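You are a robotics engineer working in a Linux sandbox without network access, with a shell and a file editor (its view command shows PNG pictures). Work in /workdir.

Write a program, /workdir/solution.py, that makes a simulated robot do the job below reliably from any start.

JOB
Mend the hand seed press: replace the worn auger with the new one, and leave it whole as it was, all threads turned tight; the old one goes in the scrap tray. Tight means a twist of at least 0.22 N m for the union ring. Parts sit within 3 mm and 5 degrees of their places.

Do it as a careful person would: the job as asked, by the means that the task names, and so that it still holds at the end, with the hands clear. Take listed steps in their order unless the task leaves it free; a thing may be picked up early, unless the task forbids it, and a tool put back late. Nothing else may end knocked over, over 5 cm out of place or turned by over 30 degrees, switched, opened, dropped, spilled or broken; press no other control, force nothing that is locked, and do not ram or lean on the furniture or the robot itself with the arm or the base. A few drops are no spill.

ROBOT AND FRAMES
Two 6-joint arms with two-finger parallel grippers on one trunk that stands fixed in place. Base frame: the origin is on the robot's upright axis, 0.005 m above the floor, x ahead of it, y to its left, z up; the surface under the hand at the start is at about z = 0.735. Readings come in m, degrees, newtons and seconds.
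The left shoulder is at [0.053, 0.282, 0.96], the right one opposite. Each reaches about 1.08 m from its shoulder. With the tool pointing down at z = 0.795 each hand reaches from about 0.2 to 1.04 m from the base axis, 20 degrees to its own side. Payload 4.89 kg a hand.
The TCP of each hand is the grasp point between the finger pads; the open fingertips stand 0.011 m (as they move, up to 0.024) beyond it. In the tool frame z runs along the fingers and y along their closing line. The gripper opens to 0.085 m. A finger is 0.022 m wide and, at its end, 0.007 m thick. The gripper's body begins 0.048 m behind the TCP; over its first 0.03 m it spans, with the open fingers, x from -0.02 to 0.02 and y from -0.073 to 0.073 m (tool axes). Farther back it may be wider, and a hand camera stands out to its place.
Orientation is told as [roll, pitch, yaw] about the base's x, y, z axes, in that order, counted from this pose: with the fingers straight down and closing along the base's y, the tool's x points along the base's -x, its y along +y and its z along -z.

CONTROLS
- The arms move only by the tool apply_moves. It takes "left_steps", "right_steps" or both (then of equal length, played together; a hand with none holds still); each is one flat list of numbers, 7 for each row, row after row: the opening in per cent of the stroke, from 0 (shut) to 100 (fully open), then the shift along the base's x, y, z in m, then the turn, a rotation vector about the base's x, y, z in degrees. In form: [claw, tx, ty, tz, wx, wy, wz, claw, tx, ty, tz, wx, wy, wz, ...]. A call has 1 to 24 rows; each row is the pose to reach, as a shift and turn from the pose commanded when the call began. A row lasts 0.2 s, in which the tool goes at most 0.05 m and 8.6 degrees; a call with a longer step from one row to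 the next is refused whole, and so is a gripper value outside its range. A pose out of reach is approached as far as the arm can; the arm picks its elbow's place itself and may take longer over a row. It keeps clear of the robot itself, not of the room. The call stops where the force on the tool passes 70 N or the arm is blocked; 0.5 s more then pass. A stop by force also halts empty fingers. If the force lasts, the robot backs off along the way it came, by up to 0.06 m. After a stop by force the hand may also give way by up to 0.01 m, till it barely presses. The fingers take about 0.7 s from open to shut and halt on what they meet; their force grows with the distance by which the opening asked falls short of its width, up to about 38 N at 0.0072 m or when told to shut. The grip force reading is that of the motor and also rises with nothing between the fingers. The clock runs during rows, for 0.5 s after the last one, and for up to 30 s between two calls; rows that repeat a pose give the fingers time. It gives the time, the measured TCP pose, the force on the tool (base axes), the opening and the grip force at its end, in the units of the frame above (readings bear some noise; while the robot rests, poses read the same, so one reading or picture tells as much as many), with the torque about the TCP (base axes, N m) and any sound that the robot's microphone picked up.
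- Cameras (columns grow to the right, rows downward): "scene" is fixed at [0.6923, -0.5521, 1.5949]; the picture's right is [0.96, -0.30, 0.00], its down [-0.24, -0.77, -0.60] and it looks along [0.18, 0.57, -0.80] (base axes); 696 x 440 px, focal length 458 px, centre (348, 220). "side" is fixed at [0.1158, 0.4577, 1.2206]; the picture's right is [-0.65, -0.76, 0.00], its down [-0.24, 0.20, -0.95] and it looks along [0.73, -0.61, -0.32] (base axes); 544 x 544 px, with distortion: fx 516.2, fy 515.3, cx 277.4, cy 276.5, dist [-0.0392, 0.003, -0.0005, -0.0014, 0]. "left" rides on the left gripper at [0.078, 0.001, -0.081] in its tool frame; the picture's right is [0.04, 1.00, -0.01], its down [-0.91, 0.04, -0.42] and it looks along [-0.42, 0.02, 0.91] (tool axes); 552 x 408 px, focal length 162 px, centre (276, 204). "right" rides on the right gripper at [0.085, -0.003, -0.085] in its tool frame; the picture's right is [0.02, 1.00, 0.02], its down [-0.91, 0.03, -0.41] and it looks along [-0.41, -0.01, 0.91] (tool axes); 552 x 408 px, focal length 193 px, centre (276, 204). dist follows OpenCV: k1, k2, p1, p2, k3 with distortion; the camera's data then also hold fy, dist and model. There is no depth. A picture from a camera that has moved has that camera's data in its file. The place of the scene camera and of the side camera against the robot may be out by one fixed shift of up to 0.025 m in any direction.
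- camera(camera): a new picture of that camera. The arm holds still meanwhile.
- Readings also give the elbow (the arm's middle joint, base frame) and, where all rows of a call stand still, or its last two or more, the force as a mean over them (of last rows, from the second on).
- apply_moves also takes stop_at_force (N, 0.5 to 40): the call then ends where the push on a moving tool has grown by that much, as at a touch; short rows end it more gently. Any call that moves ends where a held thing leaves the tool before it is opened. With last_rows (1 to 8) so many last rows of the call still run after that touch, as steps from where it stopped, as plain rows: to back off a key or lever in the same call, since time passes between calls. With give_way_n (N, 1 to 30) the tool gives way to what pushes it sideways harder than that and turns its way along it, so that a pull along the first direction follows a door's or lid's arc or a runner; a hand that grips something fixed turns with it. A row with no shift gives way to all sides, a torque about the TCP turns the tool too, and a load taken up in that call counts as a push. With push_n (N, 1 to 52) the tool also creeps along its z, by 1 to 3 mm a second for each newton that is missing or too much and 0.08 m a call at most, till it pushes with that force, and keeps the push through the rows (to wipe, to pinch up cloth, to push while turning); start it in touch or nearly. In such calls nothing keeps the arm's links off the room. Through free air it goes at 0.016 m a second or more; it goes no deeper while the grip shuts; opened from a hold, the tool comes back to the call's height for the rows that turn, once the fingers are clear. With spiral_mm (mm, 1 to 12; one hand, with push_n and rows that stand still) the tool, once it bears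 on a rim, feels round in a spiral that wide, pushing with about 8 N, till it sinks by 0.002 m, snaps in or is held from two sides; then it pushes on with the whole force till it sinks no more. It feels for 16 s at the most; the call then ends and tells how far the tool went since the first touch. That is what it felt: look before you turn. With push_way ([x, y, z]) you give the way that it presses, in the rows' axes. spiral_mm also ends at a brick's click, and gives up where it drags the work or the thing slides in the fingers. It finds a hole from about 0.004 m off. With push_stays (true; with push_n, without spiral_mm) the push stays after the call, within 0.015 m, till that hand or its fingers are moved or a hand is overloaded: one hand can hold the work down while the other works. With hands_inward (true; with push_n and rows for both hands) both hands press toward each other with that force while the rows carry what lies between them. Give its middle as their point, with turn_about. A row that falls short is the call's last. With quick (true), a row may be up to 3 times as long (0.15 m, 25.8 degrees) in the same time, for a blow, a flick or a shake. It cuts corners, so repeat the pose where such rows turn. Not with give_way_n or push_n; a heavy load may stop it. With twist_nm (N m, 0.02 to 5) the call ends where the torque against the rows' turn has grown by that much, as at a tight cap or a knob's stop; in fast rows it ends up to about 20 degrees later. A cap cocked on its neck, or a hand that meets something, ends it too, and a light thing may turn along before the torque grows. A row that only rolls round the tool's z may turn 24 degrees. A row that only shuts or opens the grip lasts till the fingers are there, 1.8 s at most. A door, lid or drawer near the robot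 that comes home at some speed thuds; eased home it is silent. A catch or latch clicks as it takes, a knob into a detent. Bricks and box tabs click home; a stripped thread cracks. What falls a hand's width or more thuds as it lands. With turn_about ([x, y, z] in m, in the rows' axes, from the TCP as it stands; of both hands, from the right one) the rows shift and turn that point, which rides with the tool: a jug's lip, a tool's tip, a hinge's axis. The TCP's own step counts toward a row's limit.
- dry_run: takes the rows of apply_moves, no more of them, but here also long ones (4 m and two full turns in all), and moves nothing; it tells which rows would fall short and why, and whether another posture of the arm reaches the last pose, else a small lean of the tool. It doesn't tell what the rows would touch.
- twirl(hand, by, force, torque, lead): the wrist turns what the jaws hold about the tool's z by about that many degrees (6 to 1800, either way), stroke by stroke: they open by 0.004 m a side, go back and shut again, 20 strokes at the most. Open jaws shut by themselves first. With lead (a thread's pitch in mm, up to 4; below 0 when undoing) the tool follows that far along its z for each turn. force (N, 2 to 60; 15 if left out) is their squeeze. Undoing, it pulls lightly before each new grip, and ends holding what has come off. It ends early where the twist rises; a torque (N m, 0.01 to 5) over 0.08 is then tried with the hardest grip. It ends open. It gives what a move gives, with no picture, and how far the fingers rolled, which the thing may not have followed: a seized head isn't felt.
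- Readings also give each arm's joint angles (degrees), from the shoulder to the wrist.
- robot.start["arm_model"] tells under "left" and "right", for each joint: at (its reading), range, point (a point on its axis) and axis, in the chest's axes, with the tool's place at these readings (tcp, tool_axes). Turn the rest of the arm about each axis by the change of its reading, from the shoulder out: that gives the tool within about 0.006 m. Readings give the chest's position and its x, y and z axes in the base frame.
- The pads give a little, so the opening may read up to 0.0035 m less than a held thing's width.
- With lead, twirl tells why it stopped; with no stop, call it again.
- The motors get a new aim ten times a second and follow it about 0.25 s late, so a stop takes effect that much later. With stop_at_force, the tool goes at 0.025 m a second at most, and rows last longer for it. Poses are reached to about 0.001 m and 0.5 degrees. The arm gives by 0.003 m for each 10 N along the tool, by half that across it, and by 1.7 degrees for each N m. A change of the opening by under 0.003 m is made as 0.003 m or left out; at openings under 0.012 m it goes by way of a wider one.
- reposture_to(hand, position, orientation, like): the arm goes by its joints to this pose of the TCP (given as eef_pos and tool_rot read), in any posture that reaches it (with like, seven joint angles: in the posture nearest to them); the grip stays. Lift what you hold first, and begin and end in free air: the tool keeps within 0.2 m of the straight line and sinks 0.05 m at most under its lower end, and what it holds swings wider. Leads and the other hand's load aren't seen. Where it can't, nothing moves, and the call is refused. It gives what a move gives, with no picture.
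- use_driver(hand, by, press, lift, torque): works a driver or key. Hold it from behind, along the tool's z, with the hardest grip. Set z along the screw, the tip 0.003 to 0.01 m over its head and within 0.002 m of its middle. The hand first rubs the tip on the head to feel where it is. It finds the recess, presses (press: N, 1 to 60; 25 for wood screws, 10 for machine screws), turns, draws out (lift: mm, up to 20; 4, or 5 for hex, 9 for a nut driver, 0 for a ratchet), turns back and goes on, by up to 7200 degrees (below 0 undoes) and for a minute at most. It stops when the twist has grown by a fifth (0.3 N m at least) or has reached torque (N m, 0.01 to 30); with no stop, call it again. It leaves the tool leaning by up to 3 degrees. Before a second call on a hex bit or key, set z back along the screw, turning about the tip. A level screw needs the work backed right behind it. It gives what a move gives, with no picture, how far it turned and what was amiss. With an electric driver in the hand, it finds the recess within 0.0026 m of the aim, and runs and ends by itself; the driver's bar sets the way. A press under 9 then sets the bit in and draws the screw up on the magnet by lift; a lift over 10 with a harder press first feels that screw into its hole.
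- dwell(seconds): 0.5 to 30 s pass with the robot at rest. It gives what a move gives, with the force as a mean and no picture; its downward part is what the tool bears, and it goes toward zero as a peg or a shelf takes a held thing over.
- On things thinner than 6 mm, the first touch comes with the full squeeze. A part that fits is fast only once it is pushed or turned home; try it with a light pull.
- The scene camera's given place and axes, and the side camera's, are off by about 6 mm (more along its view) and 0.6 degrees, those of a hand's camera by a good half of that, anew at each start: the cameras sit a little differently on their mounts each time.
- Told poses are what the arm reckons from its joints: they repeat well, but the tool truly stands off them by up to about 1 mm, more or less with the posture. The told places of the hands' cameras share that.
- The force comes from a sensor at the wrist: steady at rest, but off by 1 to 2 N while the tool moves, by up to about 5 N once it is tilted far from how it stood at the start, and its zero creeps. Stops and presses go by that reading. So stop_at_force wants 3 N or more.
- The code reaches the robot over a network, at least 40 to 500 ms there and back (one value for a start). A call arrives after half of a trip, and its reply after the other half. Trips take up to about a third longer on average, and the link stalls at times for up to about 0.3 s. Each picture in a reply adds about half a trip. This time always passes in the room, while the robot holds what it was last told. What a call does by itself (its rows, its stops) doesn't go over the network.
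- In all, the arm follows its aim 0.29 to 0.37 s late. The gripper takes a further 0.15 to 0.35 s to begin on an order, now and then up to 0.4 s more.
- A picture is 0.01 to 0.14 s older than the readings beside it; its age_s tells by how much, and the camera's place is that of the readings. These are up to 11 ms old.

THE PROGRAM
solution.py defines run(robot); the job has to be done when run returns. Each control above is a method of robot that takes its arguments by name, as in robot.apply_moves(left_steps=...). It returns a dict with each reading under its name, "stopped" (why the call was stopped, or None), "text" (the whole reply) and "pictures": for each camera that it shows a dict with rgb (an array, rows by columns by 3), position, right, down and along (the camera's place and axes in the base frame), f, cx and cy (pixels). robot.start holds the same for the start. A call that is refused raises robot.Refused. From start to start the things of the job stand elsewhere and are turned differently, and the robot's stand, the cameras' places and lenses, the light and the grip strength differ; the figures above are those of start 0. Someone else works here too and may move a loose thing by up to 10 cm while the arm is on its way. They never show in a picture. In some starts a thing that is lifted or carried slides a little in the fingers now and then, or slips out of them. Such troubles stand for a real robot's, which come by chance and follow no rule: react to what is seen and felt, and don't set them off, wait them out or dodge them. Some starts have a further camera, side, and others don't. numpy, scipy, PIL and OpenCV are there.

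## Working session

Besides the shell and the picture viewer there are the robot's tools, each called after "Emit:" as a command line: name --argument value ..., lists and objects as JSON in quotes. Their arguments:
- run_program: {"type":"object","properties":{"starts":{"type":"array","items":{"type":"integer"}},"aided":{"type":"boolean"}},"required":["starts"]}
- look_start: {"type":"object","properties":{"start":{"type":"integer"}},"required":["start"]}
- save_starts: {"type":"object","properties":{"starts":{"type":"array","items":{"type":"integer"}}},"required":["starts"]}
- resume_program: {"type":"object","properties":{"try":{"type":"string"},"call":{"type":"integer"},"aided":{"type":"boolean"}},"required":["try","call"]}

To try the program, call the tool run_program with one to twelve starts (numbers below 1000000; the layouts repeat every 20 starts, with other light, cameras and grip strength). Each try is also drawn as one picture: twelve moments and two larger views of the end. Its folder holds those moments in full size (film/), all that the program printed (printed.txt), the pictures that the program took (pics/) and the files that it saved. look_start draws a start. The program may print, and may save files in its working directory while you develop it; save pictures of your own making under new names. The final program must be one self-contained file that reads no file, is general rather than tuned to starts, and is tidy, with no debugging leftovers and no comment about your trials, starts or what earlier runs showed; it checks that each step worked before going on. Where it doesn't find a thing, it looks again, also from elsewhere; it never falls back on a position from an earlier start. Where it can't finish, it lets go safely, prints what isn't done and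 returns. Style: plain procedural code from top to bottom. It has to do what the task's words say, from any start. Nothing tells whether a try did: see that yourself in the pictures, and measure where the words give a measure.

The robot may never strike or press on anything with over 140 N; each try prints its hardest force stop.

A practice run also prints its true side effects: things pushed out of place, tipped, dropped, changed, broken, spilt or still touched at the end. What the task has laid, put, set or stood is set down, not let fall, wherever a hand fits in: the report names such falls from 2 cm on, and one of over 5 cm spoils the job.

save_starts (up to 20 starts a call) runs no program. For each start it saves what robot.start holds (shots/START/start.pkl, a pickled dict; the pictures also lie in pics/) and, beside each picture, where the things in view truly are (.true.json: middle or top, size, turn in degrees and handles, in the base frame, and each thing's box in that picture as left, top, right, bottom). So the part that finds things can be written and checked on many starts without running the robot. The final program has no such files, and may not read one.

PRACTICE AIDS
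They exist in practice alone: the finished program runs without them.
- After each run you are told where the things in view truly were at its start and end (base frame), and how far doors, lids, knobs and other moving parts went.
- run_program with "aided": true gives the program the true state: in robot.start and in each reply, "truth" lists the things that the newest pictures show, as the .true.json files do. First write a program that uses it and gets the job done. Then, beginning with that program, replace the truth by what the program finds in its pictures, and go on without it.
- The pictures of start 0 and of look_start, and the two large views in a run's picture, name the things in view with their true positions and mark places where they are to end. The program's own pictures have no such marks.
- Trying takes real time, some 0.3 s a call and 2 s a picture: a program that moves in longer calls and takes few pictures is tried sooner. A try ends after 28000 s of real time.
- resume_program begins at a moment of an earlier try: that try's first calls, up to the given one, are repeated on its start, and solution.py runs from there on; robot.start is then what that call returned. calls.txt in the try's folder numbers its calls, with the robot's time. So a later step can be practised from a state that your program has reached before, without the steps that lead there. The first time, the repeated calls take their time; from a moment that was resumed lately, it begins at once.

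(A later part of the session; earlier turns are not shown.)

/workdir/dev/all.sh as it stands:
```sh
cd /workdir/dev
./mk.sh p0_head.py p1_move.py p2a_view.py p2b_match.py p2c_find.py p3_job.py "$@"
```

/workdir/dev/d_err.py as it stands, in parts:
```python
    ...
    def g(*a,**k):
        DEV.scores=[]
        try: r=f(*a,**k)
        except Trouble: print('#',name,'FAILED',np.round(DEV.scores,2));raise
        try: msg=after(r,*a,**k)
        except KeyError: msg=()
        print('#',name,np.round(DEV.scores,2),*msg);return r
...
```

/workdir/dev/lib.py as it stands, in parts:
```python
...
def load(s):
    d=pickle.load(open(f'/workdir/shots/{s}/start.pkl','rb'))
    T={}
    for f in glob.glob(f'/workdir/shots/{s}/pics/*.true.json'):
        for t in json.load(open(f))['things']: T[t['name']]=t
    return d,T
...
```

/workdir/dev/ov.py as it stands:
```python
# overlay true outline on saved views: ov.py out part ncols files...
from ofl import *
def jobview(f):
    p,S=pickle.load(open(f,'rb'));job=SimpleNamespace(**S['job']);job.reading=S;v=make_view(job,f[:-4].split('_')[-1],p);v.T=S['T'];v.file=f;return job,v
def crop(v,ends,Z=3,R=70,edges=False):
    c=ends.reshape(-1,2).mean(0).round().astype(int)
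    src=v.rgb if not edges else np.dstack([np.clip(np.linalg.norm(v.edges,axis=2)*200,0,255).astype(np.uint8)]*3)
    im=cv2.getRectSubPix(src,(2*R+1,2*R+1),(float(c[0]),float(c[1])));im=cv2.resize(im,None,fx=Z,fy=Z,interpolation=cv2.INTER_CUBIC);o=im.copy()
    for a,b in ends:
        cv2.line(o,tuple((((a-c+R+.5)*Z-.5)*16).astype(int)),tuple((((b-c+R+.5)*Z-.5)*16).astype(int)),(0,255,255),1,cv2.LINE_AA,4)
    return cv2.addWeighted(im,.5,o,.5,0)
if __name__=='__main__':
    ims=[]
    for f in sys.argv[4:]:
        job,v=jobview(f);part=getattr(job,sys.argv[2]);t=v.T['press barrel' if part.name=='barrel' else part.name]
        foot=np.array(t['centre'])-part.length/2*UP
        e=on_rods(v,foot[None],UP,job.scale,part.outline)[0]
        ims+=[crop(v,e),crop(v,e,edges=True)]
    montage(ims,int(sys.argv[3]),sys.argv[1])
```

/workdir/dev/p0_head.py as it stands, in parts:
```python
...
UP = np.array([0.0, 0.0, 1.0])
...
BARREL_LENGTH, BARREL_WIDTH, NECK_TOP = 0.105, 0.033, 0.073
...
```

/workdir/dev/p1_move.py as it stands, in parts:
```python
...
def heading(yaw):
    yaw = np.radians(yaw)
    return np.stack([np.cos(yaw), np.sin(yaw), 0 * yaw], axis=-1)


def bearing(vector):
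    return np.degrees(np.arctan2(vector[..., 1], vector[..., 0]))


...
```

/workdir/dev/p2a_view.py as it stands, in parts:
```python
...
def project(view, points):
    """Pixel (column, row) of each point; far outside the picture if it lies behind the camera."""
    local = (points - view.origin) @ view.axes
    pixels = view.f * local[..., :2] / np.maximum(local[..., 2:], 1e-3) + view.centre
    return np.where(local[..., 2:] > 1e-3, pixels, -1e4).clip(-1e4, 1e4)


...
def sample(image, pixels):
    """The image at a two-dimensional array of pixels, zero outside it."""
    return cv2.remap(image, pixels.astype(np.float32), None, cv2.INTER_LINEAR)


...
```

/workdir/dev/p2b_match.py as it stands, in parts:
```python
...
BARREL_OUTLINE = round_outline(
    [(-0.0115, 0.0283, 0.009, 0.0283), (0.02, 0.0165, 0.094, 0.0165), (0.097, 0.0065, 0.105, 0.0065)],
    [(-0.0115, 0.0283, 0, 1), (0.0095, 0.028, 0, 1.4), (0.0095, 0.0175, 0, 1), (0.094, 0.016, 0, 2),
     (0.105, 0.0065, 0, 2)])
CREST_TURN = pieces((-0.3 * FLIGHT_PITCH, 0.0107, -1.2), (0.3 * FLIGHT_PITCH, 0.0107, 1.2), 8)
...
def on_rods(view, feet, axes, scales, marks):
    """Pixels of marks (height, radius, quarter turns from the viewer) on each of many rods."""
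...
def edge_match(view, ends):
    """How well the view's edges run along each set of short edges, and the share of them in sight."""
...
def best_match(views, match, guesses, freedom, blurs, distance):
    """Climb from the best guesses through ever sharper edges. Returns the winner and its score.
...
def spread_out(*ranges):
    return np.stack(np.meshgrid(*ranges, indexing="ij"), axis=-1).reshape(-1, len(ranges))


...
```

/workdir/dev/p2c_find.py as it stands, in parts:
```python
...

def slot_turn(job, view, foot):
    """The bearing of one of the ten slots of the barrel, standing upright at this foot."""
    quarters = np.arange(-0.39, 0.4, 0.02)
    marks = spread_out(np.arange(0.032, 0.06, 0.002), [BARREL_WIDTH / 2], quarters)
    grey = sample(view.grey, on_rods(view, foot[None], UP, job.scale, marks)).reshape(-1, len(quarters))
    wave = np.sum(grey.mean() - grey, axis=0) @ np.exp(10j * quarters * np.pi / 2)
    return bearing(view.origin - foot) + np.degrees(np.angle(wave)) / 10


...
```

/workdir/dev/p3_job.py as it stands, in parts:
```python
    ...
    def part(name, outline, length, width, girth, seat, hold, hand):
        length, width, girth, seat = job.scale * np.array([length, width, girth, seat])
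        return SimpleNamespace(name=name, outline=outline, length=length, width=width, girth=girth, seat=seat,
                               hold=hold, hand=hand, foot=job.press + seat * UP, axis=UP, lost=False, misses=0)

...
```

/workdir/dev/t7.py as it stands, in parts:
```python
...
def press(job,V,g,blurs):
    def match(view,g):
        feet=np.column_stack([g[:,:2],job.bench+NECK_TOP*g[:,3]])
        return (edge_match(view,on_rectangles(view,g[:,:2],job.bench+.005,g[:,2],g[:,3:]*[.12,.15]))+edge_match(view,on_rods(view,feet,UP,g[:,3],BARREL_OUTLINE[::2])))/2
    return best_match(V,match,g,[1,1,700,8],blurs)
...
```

```bash
cd /workdir/dev; cat > st.py <<'E'
import sys,glob,re,collections,numpy as np
D=collections.defaultdict(list)
for r in sys.argv[1:]:
  for f in sorted(glob.glob(f'/workdir/runs/{r}_*/log.txt')):
    n=collections.Counter();s=f.split('start')[1].split('/')[0]
    for l in open(f):
        if l[0]!='#':continue
        k=l.split()[1]+' '+''.join(re.findall('new auger|worn auger|barrel|False|FAILED',l));n[k]+=1
        v=[float(x) for x in re.findall(r'-?\d+\.?\d*(?:e-?\d+)?',l)]
        D[k+' #%d'%min(n[k],3),len(v)].append((s,v))
for (k,_),L in D.items():
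    A=np.array([v for s,v in L]);print(k,'n=%d'%len(L),'|',' | '.join('%g(%s)..%g(%s)'%(c.min(),L[c.argmin()][0],c.max(),L[c.argmax()][0]) for c in A.T))
E
python st.py 016; cd ../runs; grep -h slot_turn 016_*/log.txt | awk '{printf "%s ",$5} END {print ""}'; grep -n -B12 "is stuck" 016_start8/log.txt | cut -c1-170; grep -B4 -m1 "no free way" 016_start8/log.txt | cut -c1-170;  grep -B3 -m1 "was stopped" 016_start8/log.txt | cut -c1-270
```

```text
find_press  #1 n=12 | 0.52(24)..0.59(8) | -2(30)..-0.1(3) | -1.3(6)..1.5(8) | -0.003(14)..0.007(31) | -0.9(14)..1.2(8)
find_leaflet  #1 n=12 | 0.6(21)..0.77(10) | 0.8643(21)..1.0264(12) | -0.2153(6)..0.2401(14) | -20.2742(31)..19.7352(0) | 0.389(3)..0.4624(21) | 25.2809(3)..31.1647(8)
find_tray  #1 n=12 | 0.51(14)..0.68(0) | -3.4(3)..0.5(31) | -1.2(6)..2.7(14) | -0.9(14)..1.2(8) | -0.4(21)..0.6(14)
spot_part new auger #1 n=12 | 0.49(12)..0.58(10) | -6.3(12)..0.9(25) | -7.4(14)..-1.4(25) | -3.4(3)..-0.6(6) | 0(0)..0(0) | 0(0)..0(0)
free_sweep  #1 n=12 | -38(3)..-25(14) | 72(3)..85(14)
press_levels  #1 n=12 | 0.34(6)..0.47(0) | 0.2(30)..0.48(8) | -1.7(12)..-0.3(14) | -6.9(24)..2.2(3)
slot_turn  #1 n=12 | -170.5(6)..-132.2(21) | 27.8(21)..35.2(8)
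refine_part barrel #1 n=12 | 0.26(3)..0.31(21) | -0.4(10)..1.5(6) | -1.3(6)..1.9(8) | -0.8(30)..1.3(21) | 0.3(31)..0.8(14) | 0(0)..0(0)
refine_part barrel #2 n=12 | 0.26(21)..0.33(8) | -0.5(21)..1.1(6) | -0.9(6)..2(8) | -0.8(30)..1.3(21) | 0.2(31)..1.4(21) | 0(0)..0(0)
refine_part worn auger #1 n=12 | 0.44(31)..0.52(21) | -1.2(24)..0.9(3) | -1.9(6)..0.6(14) | -0.8(14)..0.9(6) | 0.1(0)..1.4(12) | 0(0)..0(0)
refine_part worn auger #2 n=12 | 0.4(14)..0.48(3) | -1.7(8)..1.4(3) | -1.8(6)..1(8) | -0.8(14)..0.9(6) | 0.2(25)..2(21) | 0(0)..0(0)
check_hold worn auger #1 n=12 | 0.3(14)..0.4(8) | -4.4(31)..0.1(21) | -0.5(30)..1.7(24) | 0(6)..2.3(14) | -0(30)..4.5(3) | -0.8(3)..0.9(8) | -2.1(25)..1.4(10) | 89(8)..92(21)
find_tray  #2 n=12 | 0.46(30)..0.59(8) | -9.6(24)..5.4(14) | -12.7(12)..10.4(30) | -0.9(14)..1.2(8) | -1.1(14)..0.9(30)
refine_part new auger #1 n=11 | 0.24(12)..0.32(10) | -1.4(30)..0.4(3) | -2(0)..-0.4(14) | -3.4(3)..-0.6(6) | 0.3(6)..1.1(10) | 0(0)..0(0)
refine_part new auger #2 n=11 | 0.22(14)..0.32(10) | -2.2(30)..0.9(31) | -1.4(0)..0.1(3) | -3.4(3)..-0.6(6) | 0.4(25)..2.7(12) | 0(0)..0(0)
free_sweep  #2 n=12 | -82(3)..-32(8) | 28(3)..78(8)
check_hold new auger #1 n=11 | 0.25(12)..0.38(14) | -4.1(30)..49.4(21) | -0.7(14)..0.6(0) | -0.5(0)..2(30) | -1.1(21)..1.6(31) | -0.7(24)..1.5(3) | -3(0)..1.5(21) | 0(21)..2(10)
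lower_onto_press  #1 n=11 | 7.6(0)..11.8(25)
check_hold barrel #1 n=11 | 0.31(21)..0.42(3) | -1.1(3)..30.4(12) | -0.4(31)..1.1(12) | -1(12)..0.8(3) | -0.2(0)..2.2(6) | -0.6(30)..2(31) | -1.6(30)..1.7(21) | 0(14)..1(0)
slot_turn  #2 n=11 | -173(30)..-159.3(6) | 27.2(14)..35.6(0)
lower_onto_press  #2 n=11 | -0.4(31)..2.5(14)
free_sweep  #3 n=11 | -38(3)..-25(14) | 72(3)..85(14)
wind_up_ring  #1 n=11 | -7(3)..128(12)
press_levels  #2 n=11 | 0.34(30)..0.46(12) | 0.21(30)..0.51(14) | -2.1(24)..0(10) | -7.2(24)..2(3)
refine_part worn auger #3 n=11 | 0.34(30)..0.42(21) | -3.1(25)..1(0) | -1.5(25)..2.9(31) | -2.1(3)..0.8(14) | 89.3(24)..90.4(3) | 90(0)..90(0)
find_tray  #3 n=11 | 0.43(14)..0.64(21) | -0.6(21)..1.2(6) | -2.1(30)..2(31) | -0.9(14)..1(6) | -0.4(12)..0.5(3)
refine_part barrel #3 n=2 | 0.31(8)..0.33(8) | 0.7(8)..0.7(8) | 1(8)..1.2(8) | 1.3(8)..1.3(8) | 0.2(8)..0.3(8) | 0(8)..0(8)
30.5 35.6 35.1 33.1 31.9 30.2 31.3 27.2 27.8 27.9 34.0 30.7 31.9 31.8 32.1 32.2 34.7 29.0 29.2 34.5 32.5 34.7 35.2 
115-108 239.2 PIC 12 look_closely right
116-# refine_part [0.3] barrel [0.6 1.9 1.3] tilt 0.8/0
117-109 240.8 r lift_barrel/take/travel [0.7275, 0.0008, 0.9144] [0.5, -50.6, 24.7] F [-1.1, -1.9, 3.1] M [0.03, 0.18, 0.16] g 0.0848 0.0
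118-110 242.2 r lift_barrel/take/set_jaws [0.7279, 0.002, 0.9144] [0.5, -50.6, 24.7] F [-1.5, -1.2, 3.1] M [-0.04, 0.13, 0.06] g 0.0648 0.1
119-111 246.3 r lift_barrel/take/feel [0.7838, 0.0279, 0.8645] [0.5, -50.5, 24.7] F [-1.6, -2.1, 3.0] M [0.04, 0.11, 0.16] g 0.0648 0.0
120-112 246.3 PIC 13 take right
121-# refine_part [0.33] barrel [0.7 2.  1.3] tilt 0.5/0
122-113 247.7 r lift_barrel/take [0.7838, 0.028, 0.8647] [-0.1, -50.2, 25.2] F [-1.1, -2.0, 3.1] M [0.03, 0.17, 0.17] g 0.0648 0.0
123-114 249.6 r lift_barrel/take/set_jaws [0.7838, 0.028, 0.8648] [-0.1, -50.2, 25.2] F [-0.8, -2.3, 3.4] M [0.01, 0.15, 0.14] g 0.03 37.7
124-115 251.1 r lift_barrel/take/feel [0.7848, 0.0278, 0.8703] [-0.2, -50.0, 25.2] F [-1.6, -1.6, -1.5] M [-0.1, 0.21, 0.06] g 0.03 37.8 stopped in row 5 (right hand): TO
125-   INHAND first 251.1 press barrel [-0.3 -0.7  2.4] tilt 0 yaw -84.0 tool [ 0.7848  0.0278  0.8703 25.0468 -0.1286 50.0002] gap 0.03
126-116 252.4 r lift_barrel/take/feel [0.7847, 0.0278, 0.8653] [0.4, -50.3, 24.8] F [-2.0, -1.2, 1.2] M [-0.14, 0.23, 0.0] g 0.03 38.2
127:Trouble: the barrel is stuck
163 344.9 l remove_worn_auger/travel [0.8278, -0.1561, 0.87] [-0.1, 35.1, 79.4] F [-0.9, 0.1, -2.4] M [-0.07, -0.17, 0.05] g 0.0204 38.1
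164 344.9 PIC 23 remove_worn_auger left
# check_hold [0.4] worn auger hold [-1.9  0.4  1.4] err [ 2.1  0.9 -0. ] 89
# find_tray [0.59] True [ 0.4 -7.3  1.2] 0.3
Trouble: the left arm has no free way
Trouble: the left arm has no free way
Trouble: the left arm has no free way
170 359.8 l stand_clear/set_aside/travel [0.7433, -0.0987, 0.9819] [-1.1, 35.2, 44.3] F [-0.9, 0.0, -2.0] M [-0.02, -0.2, 0.02] g 0.02 38.2 left hand out of reach, approached as far as the arm can: row 6 (row 6: joint 3 at its end (1 is at the shoulder); short by 0.017 
Trouble: the left arm was stopped on its way (out of reach)
```

```bash
cd /workdir/runs; grep -B9 -A3 "INHAND CHANGED" 016_start14/log.txt | cut -c1-170; grep "INHAND first.*barrel" 016_start{14,24}/log.txt; python - <<'E'
import pickle,glob
for s in (14,24):
    print(s,[(f.split('/')[-1][1:12],pickle.load(open(f,'rb'))[1]['T']['press barrel']['yaw']) for f in sorted(glob.glob(f'016_start{s}/x*'))[8:] if 'closely_left' not in f])
E
```

```text
180 442.9 r refit_barrel/hover_over_press/travel [0.8, 0.153, 1.0247] [0.3, -50.1, 17.8] F [0.6, 0.0, -3.7] M [0.07, 0.04, 0.03] g 0.0304 30.5
181 442.9 PIC 25 hover_over_press right
182 445.0 r refit_barrel/hover_over_press/travel [0.8004, 0.1523, 0.9948] [0.0, -50.0, 30.2] F [0.2, -0.2, -4.0] M [0.11, -0.02, 0.03] g 0.0304 30.5
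183 445.0 PIC 26 hover_over_press right
# check_hold [0.4] barrel hold [-0.3  0.1  0.2] err [ 1.5  0.2 -0.3] 0
# slot_turn [] -167.8 27.2
184 447.4 r refit_barrel/lower_onto_press [0.8006, 0.1527, 0.9544] [0.0, -49.9, 34.0] F [0.6, -0.8, -3.5] M [0.12, 0.06, 0.13] g 0.0304 31.1
185 453.2 r refit_barrel/lower_onto_press/feel [0.8004, 0.1525, 0.8837] [0.0, -49.9, 34.0] F [0.8, 0.4, -4.1] M [0.08, -0.04, 0.02] g 0.0304 31.0
186 456.0 r refit_barrel/lower_onto_press/feel [0.8022, 0.1511, 0.8577] [0.4, -50.0, 32.8] F [-2.8, 11.9, -4.6] M [0.55, 0.16, 0.08] g 0.0297 31.0 stopped in row 10 (righ
   INHAND CHANGED 456.0 press barrel [ 0.8 -0.2  3.3] tilt 1 yaw -103.0 tool [ 0.8022  0.1511  0.8577 33.1064  0.2571 50.0007] gap 0.0297
187 473.5 r refit_barrel/lower_onto_press [0.7997, 0.1521, 0.8545] [-1.7, -49.4, 29.9] F [10.6, 9.9, 4.6] M [0.33, -0.15, 0.02] g 0.0297 30.1 the right tool went since th
188 475.0 r refit_barrel/lower_onto_press/feel [0.7998, 0.1521, 0.8544] [-1.6, -49.5, 29.9] F [2.0, 1.0, -0.8] M [0.06, 0.03, 0.02] g 0.0297 30.6 stopped in row 4 (right 
# lower_onto_press [] True 2.5
016_start14/log.txt:   INHAND first 302.2 press barrel [-1.4 -0.1  1.4] tilt 0 yaw -87.0 tool [ 0.8012  0.1551  0.9418 30.1095 -0.5773 50.1035] gap 0.0304
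016_start24/log.txt:   INHAND first 239.2 press barrel [-1.5 -0.8  2.1] tilt 0 yaw -89.0 tool [ 0.7523  0.0436  0.9512 25.1636  0.3808 50.6015] gap 0.0325
14 [('009_go_to_r', -87.0), ('010_look_cl', -88.0), ('011_look_cl', -88.0), ('012_look_cl', -88.0), ('013_take_ri', -88.0), ('017_take_le', -117.0), ('018_remove_', -117.0), ('022_take_le', -117.0), ('023_hover_o', -117.0), ('024_hover_o', -117.0), ('025_hover_o', -99.0), ('026_hover_o', -87.0), ('027_go_to_r', -107.0), ('028_tighten', -107.0), ('029_look_cl', -107.0), ('030_look_cl', -107.0), ('031_look_cl', -107.0)]
24 [('009_go_to_r', -89.0), ('010_look_cl', -89.0), ('011_look_cl', -89.0), ('012_look_cl', -89.0), ('013_take_ri', -89.0), ('017_take_le', -114.0), ('018_remove_', -114.0), ('022_take_le', -113.0), ('023_hover_o', -113.0), ('024_hover_o', -113.0), ('025_hover_o', -100.0), ('026_hover_o', -87.0), ('027_go_to_r', -79.0), ('028_tighten', -79.0), ('029_look_cl', -79.0), ('030_look_cl', -79.0), ('031_look_cl', -79.0)]
```

```bash
cd /workdir/runs; grep -h "INHAND first" 016_*/log.txt | cut -c16-75 | paste - - - | cut -c1-200; grep -B2 -A3 "INHAND first.*new" 016_start21/log.txt | cut -c1-170; cd ../dev; python ov.py a.png barrel 4 ../runs/016_start{24,30,3,8}/x009* ../runs/016_start{24,30}/x012*
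```

```text
 228.2 press barrel [-1.3 -0.6  2.9] tilt 0 yaw -89.0 tool [	 262.0 worn auger [10.3 -0.4 17.6] tilt 0 yaw -88.0 tool [  	 307.6 new auger [ 8.1  0.2 12.2] tilt 0 yaw -170.0 tool [ 0
 232.2 press barrel [-1.9  0.3  2.4] tilt 0 yaw -95.0 tool [	 266.0 worn auger [ 9.3 -0.3 17.9] tilt 0 yaw -94.0 tool [  	 315.1 new auger [ 8.9 -0.3 12.6] tilt 0 yaw -34.0 tool [ 0.
 253.8 press barrel [21.5  0.  20.6] tilt 0 yaw -87.0 tool [	 288.6 worn auger [ 9.4  0.4 17.2] tilt 1 yaw -86.0 tool [ 0	 336.2 new auger [ 8.6  0.6 14.2] tilt 1 yaw -75.0 tool [ 0.
 302.2 press barrel [-1.4 -0.1  1.4] tilt 0 yaw -87.0 tool [	 340.1 worn auger [10.1 -0.9 18.5] tilt 0 yaw -86.0 tool [ 0	 392.4 new auger [ 9.8 -0.6 15.6] tilt 1 yaw 3.0 tool [ 0.75
 270.1 press barrel [-1.3 -1.4  2.4] tilt 0 yaw -87.0 tool [	 304.0 worn auger [11.5  0.  17.9] tilt 0 yaw -87.0 tool [  	 352.1 new auger [49.7  0.3 50.4] tilt 1 yaw -175.0 tool [ 0
 239.2 press barrel [-1.5 -0.8  2.1] tilt 0 yaw -89.0 tool [	 272.4 worn auger [ 9.1  0.7 17.5] tilt 0 yaw -89.0 tool [  	 316.5 new auger [ 8.9  1.2 13.8] tilt 1 yaw 171.0 tool [ 0.
 274.0 press barrel [-2.  -0.3  2.2] tilt 0 yaw -94.0 tool [	 312.2 worn auger [ 8.6  1.  17.3] tilt 0 yaw -94.0 tool [  	 365.3 new auger [ 8.8  0.2 14.6] tilt 0 yaw 38.0 tool [ 0.7
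 217.0 press barrel [-1.5  0.4  1.4] tilt 0 yaw -93.0 tool [	 248.7 worn auger [10.1 -0.4 17.3] tilt 0 yaw -93.0 tool [  	 294.4 new auger [10.6 -0.5 15.5] tilt 1 yaw 116.0 tool [  0
 257.3 press barrel [-2.1  0.7  1.5] tilt 0 yaw -94.0 tool [	 295.4 worn auger [ 9.8 -0.1 17.5] tilt 0 yaw -95.0 tool [  	 349.7 new auger [ 8.  -0.1 14.9] tilt 1 yaw -33.0 tool [ 0.
 300.1 press barrel [-0.7 -1.6  2.5] tilt 0 yaw -89.0 tool [	 337.5 worn auger [ 9.7 -0.  17.3] tilt 0 yaw -90.0 tool [  	 390.8 new auger [10.   0.3 12.8] tilt 0 yaw 173.0 tool [ 0.
 219.7 press barrel [1.7 0.8 2.3] tilt 0 yaw -86.0 tool [ 0.	 251.7 worn auger [11.5  0.2 18.5] tilt 0 yaw -95.0 tool [  	 297.9 new auger [12.6  0.1 16.6] tilt 0 yaw 111.0 tool [  0
 251.1 press barrel [-0.3 -0.7  2.4] tilt 0 yaw -84.0 tool [	 306.9 press barrel [11.8 -1.2 12.2] tilt 0 yaw -79.0 tool [	 338.6 worn auger [10.1  0.1 20.4] tilt 0 yaw -84.0 tool [  
159 347.6 l fit_new_auger/take/set_jaws [0.7866, 0.1413, 0.8364] [-1.8, -49.5, -8.5] F [0.3, -0.6, -0.5] M [0.16, -0.08, 0.0] g 0.0216 35.7
160 352.1 l fit_new_auger/take/feel [0.7872, 0.1433, 0.9265] [-1.9, -49.5, -8.5] F [0.1, -0.7, -3.7] M [0.13, -0.11, -0.02] g 0.0216 35.4
   INHAND first 352.1 new auger [49.7  0.3 50.4] tilt 1 yaw -175.0 tool [ 0.7872  0.1433  0.9265 -9.945  -1.2338 49.5156] gap 0.0216
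161 353.6 l fit_new_auger/take [0.7872, 0.1429, 0.966] [-1.9, -49.5, -8.5] F [0.3, -1.0, -4.0] M [0.16, -0.13, 0.02] g 0.0216 36.2
# free_sweep [] left [-74.  36.]
162 356.4 l fit_new_auger/hover_over_press/travel [0.6669, 0.0766, 1.0018] [-0.1, -50.0, -61.7] F [1.2, -0.7, -2.9] M [0.15, 0.1, -0.11] g 0.0216 35.8
```

View /workdir/dev/a.png

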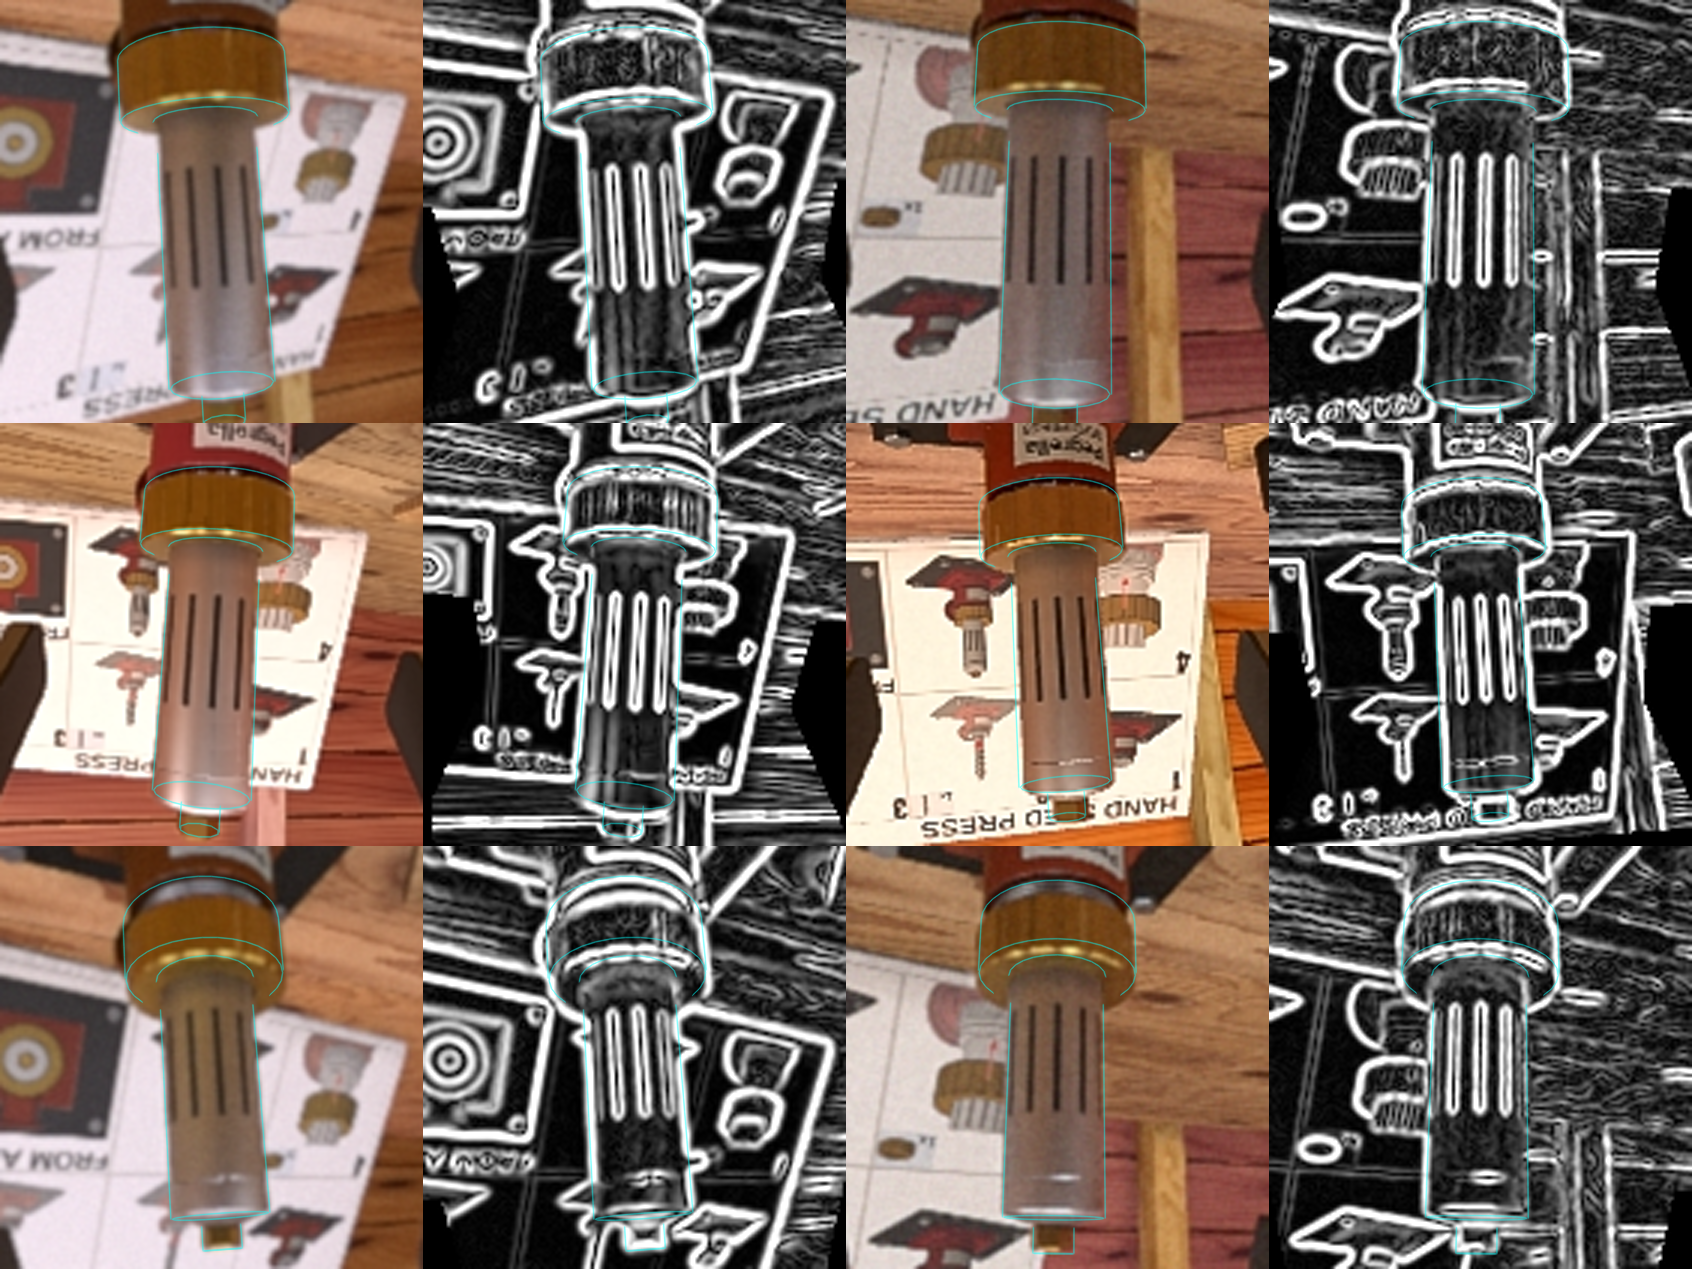

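```bash
cd /workdir/dev; python - <<'E'
s=open('p2b_match.py').read()
s=s.replace('''(0.0095, 0.0175, 0, 1), (0.094, 0.016, 0, 2),
     (0.105, 0.0065, 0, 2)])''','''(0.095, 0.016, 1, 2), (0.105, 0.0065, 1, 2)])''')
open('p2b_match.py','w').write(s)
s=open('p2c_find.py').read()
a=s.index('def slot_turn');
s=s[:a]+'''def read_press(job, view):
    """From a near view: how high the ring and the barrel sit, and the bearing of one of its ten slots."""
    def fit(outline, freedom):
        guesses = job.press + np.outer(job.barrel.seat + np.arange(-0.003, 0.014, 0.001), UP)
        return best_match([view], lambda view, feet: edge_match(view, on_rods(view, feet, UP, job.scale, outline))
                          - [[20], [0]] * np.linalg.norm((feet - job.press)[:, :2], axis=1),
                          guesses, freedom, [0.0015, 0.0007], 0.17)[0]

    ring = fit(BARREL_OUTLINE[BARREL_OUTLINE[:, 0, 0] < 0.01], [0.5, 0.5, 1])
    foot = fit(BARREL_OUTLINE[BARREL_OUTLINE[:, 0, 0] > 0.01], [1, 1, 1])
    foot[2] = job.bench + job.barrel.seat
    heights, quarters = np.arange(0.018, 0.085, 0.0005), np.arange(-0.39, 0.4, 0.02)
    marks = spread_out(heights, [BARREL_WIDTH / 2], quarters)
    grey = sample(view.grey, on_rods(view, foot[None], UP, job.scale, marks)).reshape(len(heights), -1)
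    waves = (ndimage.grey_closing(grey, (1, 15)) - grey) @ np.exp(10j * quarters * np.pi / 2)
    slotted = np.clip(4 * (waves / waves.sum()).real * 76 - 1.5, 0, 1)
    return SimpleNamespace(ring=ring[2] - foot[2], barrel=np.average(heights, weights=slotted + 1e-9) * job.scale,
                           slots=bearing(view.origin - foot) + np.degrees(np.angle(waves.sum())) / 10)
'''
open('p2c_find.py','w').write(s)
E
cat > t11.py <<'E'
from ov import *
for run in sorted(glob.glob('/workdir/runs/01[56]_*')):
    F=sorted(glob.glob(run+'/x*go_to_ring*')+glob.glob(run+'/x*take_right*')+glob.glob(run+'/x*tighten*'));o=run[-2:]
    for f in F[:4]:
        job,v=jobview(f);r=read_press(job,v)
        o+=' | %s r%.1f b%.1f s%.1f'%(f.split('/')[-1][5:9],r.ring*1000,r.barrel*1000/job.scale,(r.slots-v.T['press barrel']['yaw'])%36)
    print(o)
E
python t11.py
```

```text
t1 | go_t r-0.0 b45.8 s31.0 | take r7.7 b45.8 s31.6 | go_t r7.6 b45.7 s30.3 | tigh r0.4 b45.8 s30.7
t5 | go_t r0.6 b45.8 s32.8 | take r6.3 b45.7 s31.7 | go_t r5.9 b45.8 s33.6 | tigh r0.0 b45.7 s33.5
t0 | go_t r0.2 b45.4 s31.5 | take r5.5 b45.4 s32.1 | go_t r5.0 b45.3 s31.4 | tigh r-0.5 b45.3 s31.8
10 | go_t r0.4 b45.8 s34.6 | take r5.7 b45.6 s32.6 | go_t r5.9 b45.6 s35.3 | tigh r0.3 b45.8 s33.3
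12 | go_t r-1.1 b45.5 s32.5 | take r5.8 b45.8 s3.3 | go_t r5.5 b45.8 s33.7 | tigh r-1.8 b45.6 s32.6
14 | go_t r0.6 b46.4 s31.1 | take r6.5 b45.8 s31.5 | go_t r7.1 b46.2 s26.9 | tigh r-0.7 b45.8 s26.6
21 | go_t r-0.4 b45.8 s30.4 | take r7.4 b45.7 s30.7 | go_t r7.2 b45.6 s30.7 | tigh r-0.1 b45.8 s30.7
24 | go_t r-0.7 b45.1 s32.0 | take r6.0 b45.7 s32.0 | go_t r5.1 b45.4 s33.0 | tigh r-0.4 b45.6 s33.1
25 | go_t r-0.7 b45.3 s31.4 | take r5.7 b45.4 s31.1 | go_t r5.4 b45.3 s31.6 | tigh r-0.2 b45.7 s31.0
t3 | go_t r-0.5 b46.4 s31.7 | take r7.1 b46.3 s32.8 | go_t r6.9 b46.2 s31.3 | tigh r-0.7 b46.2 s31.7
30 | go_t r-0.1 b45.5 s35.4 | take r5.5 b45.4 s32.3 | go_t r5.3 b45.2 s33.8 | tigh r-0.8 b45.6 s34.1
31 | go_t r-0.7 b45.4 s31.8 | take r7.1 b45.0 s31.7 | go_t r7.4 b45.3 s30.3 | tigh r-0.9 b45.3 s30.3
t6 | go_t r-0.8 b45.9 s33.0 | take r5.1 b45.8 s32.8 | go_t r4.9 b45.7 s31.9 | tigh r0.3 b45.8 s31.8
t8 | go_t r0.8 b45.9 s33.8 | take r5.3 b45.1 s33.9 | go_t r5.5 b45.6 s33.0 | take r5.4 b45.3 s33.2
```

```bash
cd /workdir/dev; python - <<'E'
s=open('p2c_find.py').read()
a=s.index('def read_press');
s=s[:a]+'''def read_slots(job, view):
    """Of the barrel on the press: the height of its ten slots, and the bearing of one of them."""
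    heights = np.arange(0.018, 0.085, 0.0005) * job.scale + job.barrel.seat
    bearings = bearing(view.origin - job.press) + np.arange(-72, 72)
    wall = job.press + heights[:, None, None] * UP + heading(bearings) * job.barrel.width / 2
    folds = []
    for shift in spread_out([-0.003, 0, 0.003], np.arange(-0.003, 0.003, 0.0001)) @ heading(bearings[72] + np.array([0, 90])):
        grey = sample(view.grey, project(view, wall + shift))
        dark = (cv2.morphologyEx(grey, cv2.MORPH_CLOSE, np.ones((1, 19))) - grey) * (abs(bearings - bearings[72]) < 62)
        folds.append(dark @ np.exp(1j * np.radians(bearings)[:, None] * [10, 20, 30]))
    waves = max(folds, key=lambda fold: abs(fold.sum(axis=0)).sum())[:, 0]
    slotted = np.clip(300 * (waves / waves.sum()).real - 1.5, 1e-9, 1)
    return np.average(heights, weights=slotted), np.degrees(np.angle(waves.sum())) / 10


def rise_of(job, view, part, outline):
    """How far the outline, a piece of the part's, stands above its place in a closed press."""
    def match(view, feet):
        result = edge_match(view, on_rods(view, feet, UP, job.scale, outline))
        result[0] -= 20 * np.linalg.norm((feet - job.press)[:, :2], axis=1)
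        return result

    guesses = job.press + np.outer(part.seat + np.arange(-0.003, 0.014, 0.001), UP)
    return best_match([view], match, guesses, [0.5, 0.5, 1], [0.0015, 0.0007], 0.17)[0][2] - job.bench - part.seat
'''
open('p2c_find.py','w').write(s)
E
cat > t11.py <<'E'
from ov import *
A=[]
for run in sorted(glob.glob('/workdir/runs/01[56]_*')):
    F=sorted(glob.glob(run+'/x*go_to_ring*')+glob.glob(run+'/x*take_right*')+glob.glob(run+'/x*tighten*'));o=run[-2:]
    for f in F[:4]:
        job,v=jobview(f);h,s=read_slots(job,v);A.append((s-v.T['press barrel']['yaw']-14)%36+14)
        o+=' | %s b%.1f s%.1f'%(f.split('/')[-1][5:9],h*1000/job.scale,A[-1])
    print(o)
print(np.std(A),np.std(A[1::4]))
E
python t11.py
```

```text
t1 | go_t b118.8 s21.8 | take b119.0 s23.1 | go_t b118.5 s22.8 | tigh b118.9 s22.9
t5 | go_t b118.7 s21.5 | take b118.8 s22.5 | go_t b118.5 s20.9 | tigh b118.6 s19.3
t0 | go_t b118.4 s19.9 | take b118.5 s23.9 | go_t b118.2 s24.8 | tigh b118.3 s24.1
10 | go_t b118.5 s23.1 | take b118.8 s23.4 | go_t b118.4 s48.0 | tigh b118.5 s21.4
12 | go_t b118.4 s20.6 | take b118.8 s21.8 | go_t b118.3 s21.3 | tigh b118.3 s18.9
14 | go_t b119.1 s21.3 | take b118.9 s22.3 | go_t b118.7 s40.7 | tigh b118.7 s49.3
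21 | go_t b118.8 s22.4 | take b119.1 s24.8 | go_t b118.5 s22.4 | tigh b118.8 s22.7
24 | go_t b118.0 s46.4 | take b118.8 s23.9 | go_t b118.1 s46.7 | tigh b118.4 s22.1
25 | go_t b118.4 s20.2 | take b118.5 s21.6 | go_t b118.3 s20.6 | tigh b118.6 s19.5
t3 | go_t b119.4 s20.3 | take b119.5 s21.0 | go_t b118.9 s17.9 | tigh b119.1 s18.0
30 | go_t b118.4 s22.8 | take b118.5 s22.6 | go_t b118.0 s22.1 | tigh b118.3 s17.8
31 | go_t b118.4 s22.0 | take b118.2 s21.6 | go_t b118.1 s39.0 | tigh b118.2 s39.0
t6 | go_t b118.6 s19.7 | take b119.0 s21.8 | go_t b118.4 s21.6 | tigh b118.8 s20.9
t8 | go_t b118.4 s47.5 | take b118.0 s48.2 | go_t b118.0 s21.0 | take b118.0 s46.6
9.281628538649732 6.667258773534112
```

```bash
cd /workdir/dev; sed -i 's/\* \[10, 20, 30\]))/* [12, 24]))/; s/np.degrees(np.angle(waves.sum())) \/ 10/np.degrees(np.angle(waves.sum())) \/ 12/; s/its ten slots/its twelve slots/' p2c_find.py; sed -i "s/-14)%36+14/+7)%30-7/" t11.py; python t11.py
```

```text
t1 | go_t b118.8 s15.2 | take b118.8 s16.1 | go_t b118.8 s15.2 | tigh b118.8 s14.9
t5 | go_t b118.8 s12.9 | take b118.7 s14.4 | go_t b118.8 s17.1 | tigh b118.7 s17.3
t0 | go_t b118.3 s13.9 | take b118.4 s15.6 | go_t b118.3 s14.8 | tigh b118.3 s14.8
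10 | go_t b118.7 s16.0 | take b118.7 s14.9 | go_t b118.6 s17.5 | tigh b118.7 s15.2
12 | go_t b118.5 s15.9 | take b118.8 s15.1 | go_t b118.8 s14.8 | tigh b118.5 s16.4
14 | go_t b119.4 s14.0 | take b118.8 s14.2 | go_t b119.3 s15.6 | tigh b118.9 s15.1
21 | go_t b118.8 s15.5 | take b118.7 s15.7 | go_t b118.6 s15.1 | tigh b118.5 s15.0
24 | go_t b118.1 s13.2 | take b118.6 s14.1 | go_t b118.2 s15.6 | tigh b118.3 s15.6
25 | go_t b118.4 s12.2 | take b118.3 s14.0 | go_t b118.3 s12.7 | tigh b118.7 s13.4
t3 | go_t b119.4 s12.5 | take b119.3 s14.2 | go_t b119.2 s12.2 | tigh b119.3 s12.0
30 | go_t b118.5 s17.2 | take b118.4 s14.3 | go_t b118.2 s15.4 | tigh b118.6 s14.9
31 | go_t b118.4 s14.7 | take b118.2 s14.8 | go_t b118.3 s15.0 | tigh b118.2 s14.3
t6 | go_t b118.9 s13.9 | take b118.8 s14.1 | go_t b119.0 s14.4 | tigh b118.9 s13.9
t8 | go_t b118.8 s14.8 | take b118.3 s16.1 | go_t b118.6 s14.6 | take b118.3 s15.1
1.2220657058067077 0.7420036871701682
```

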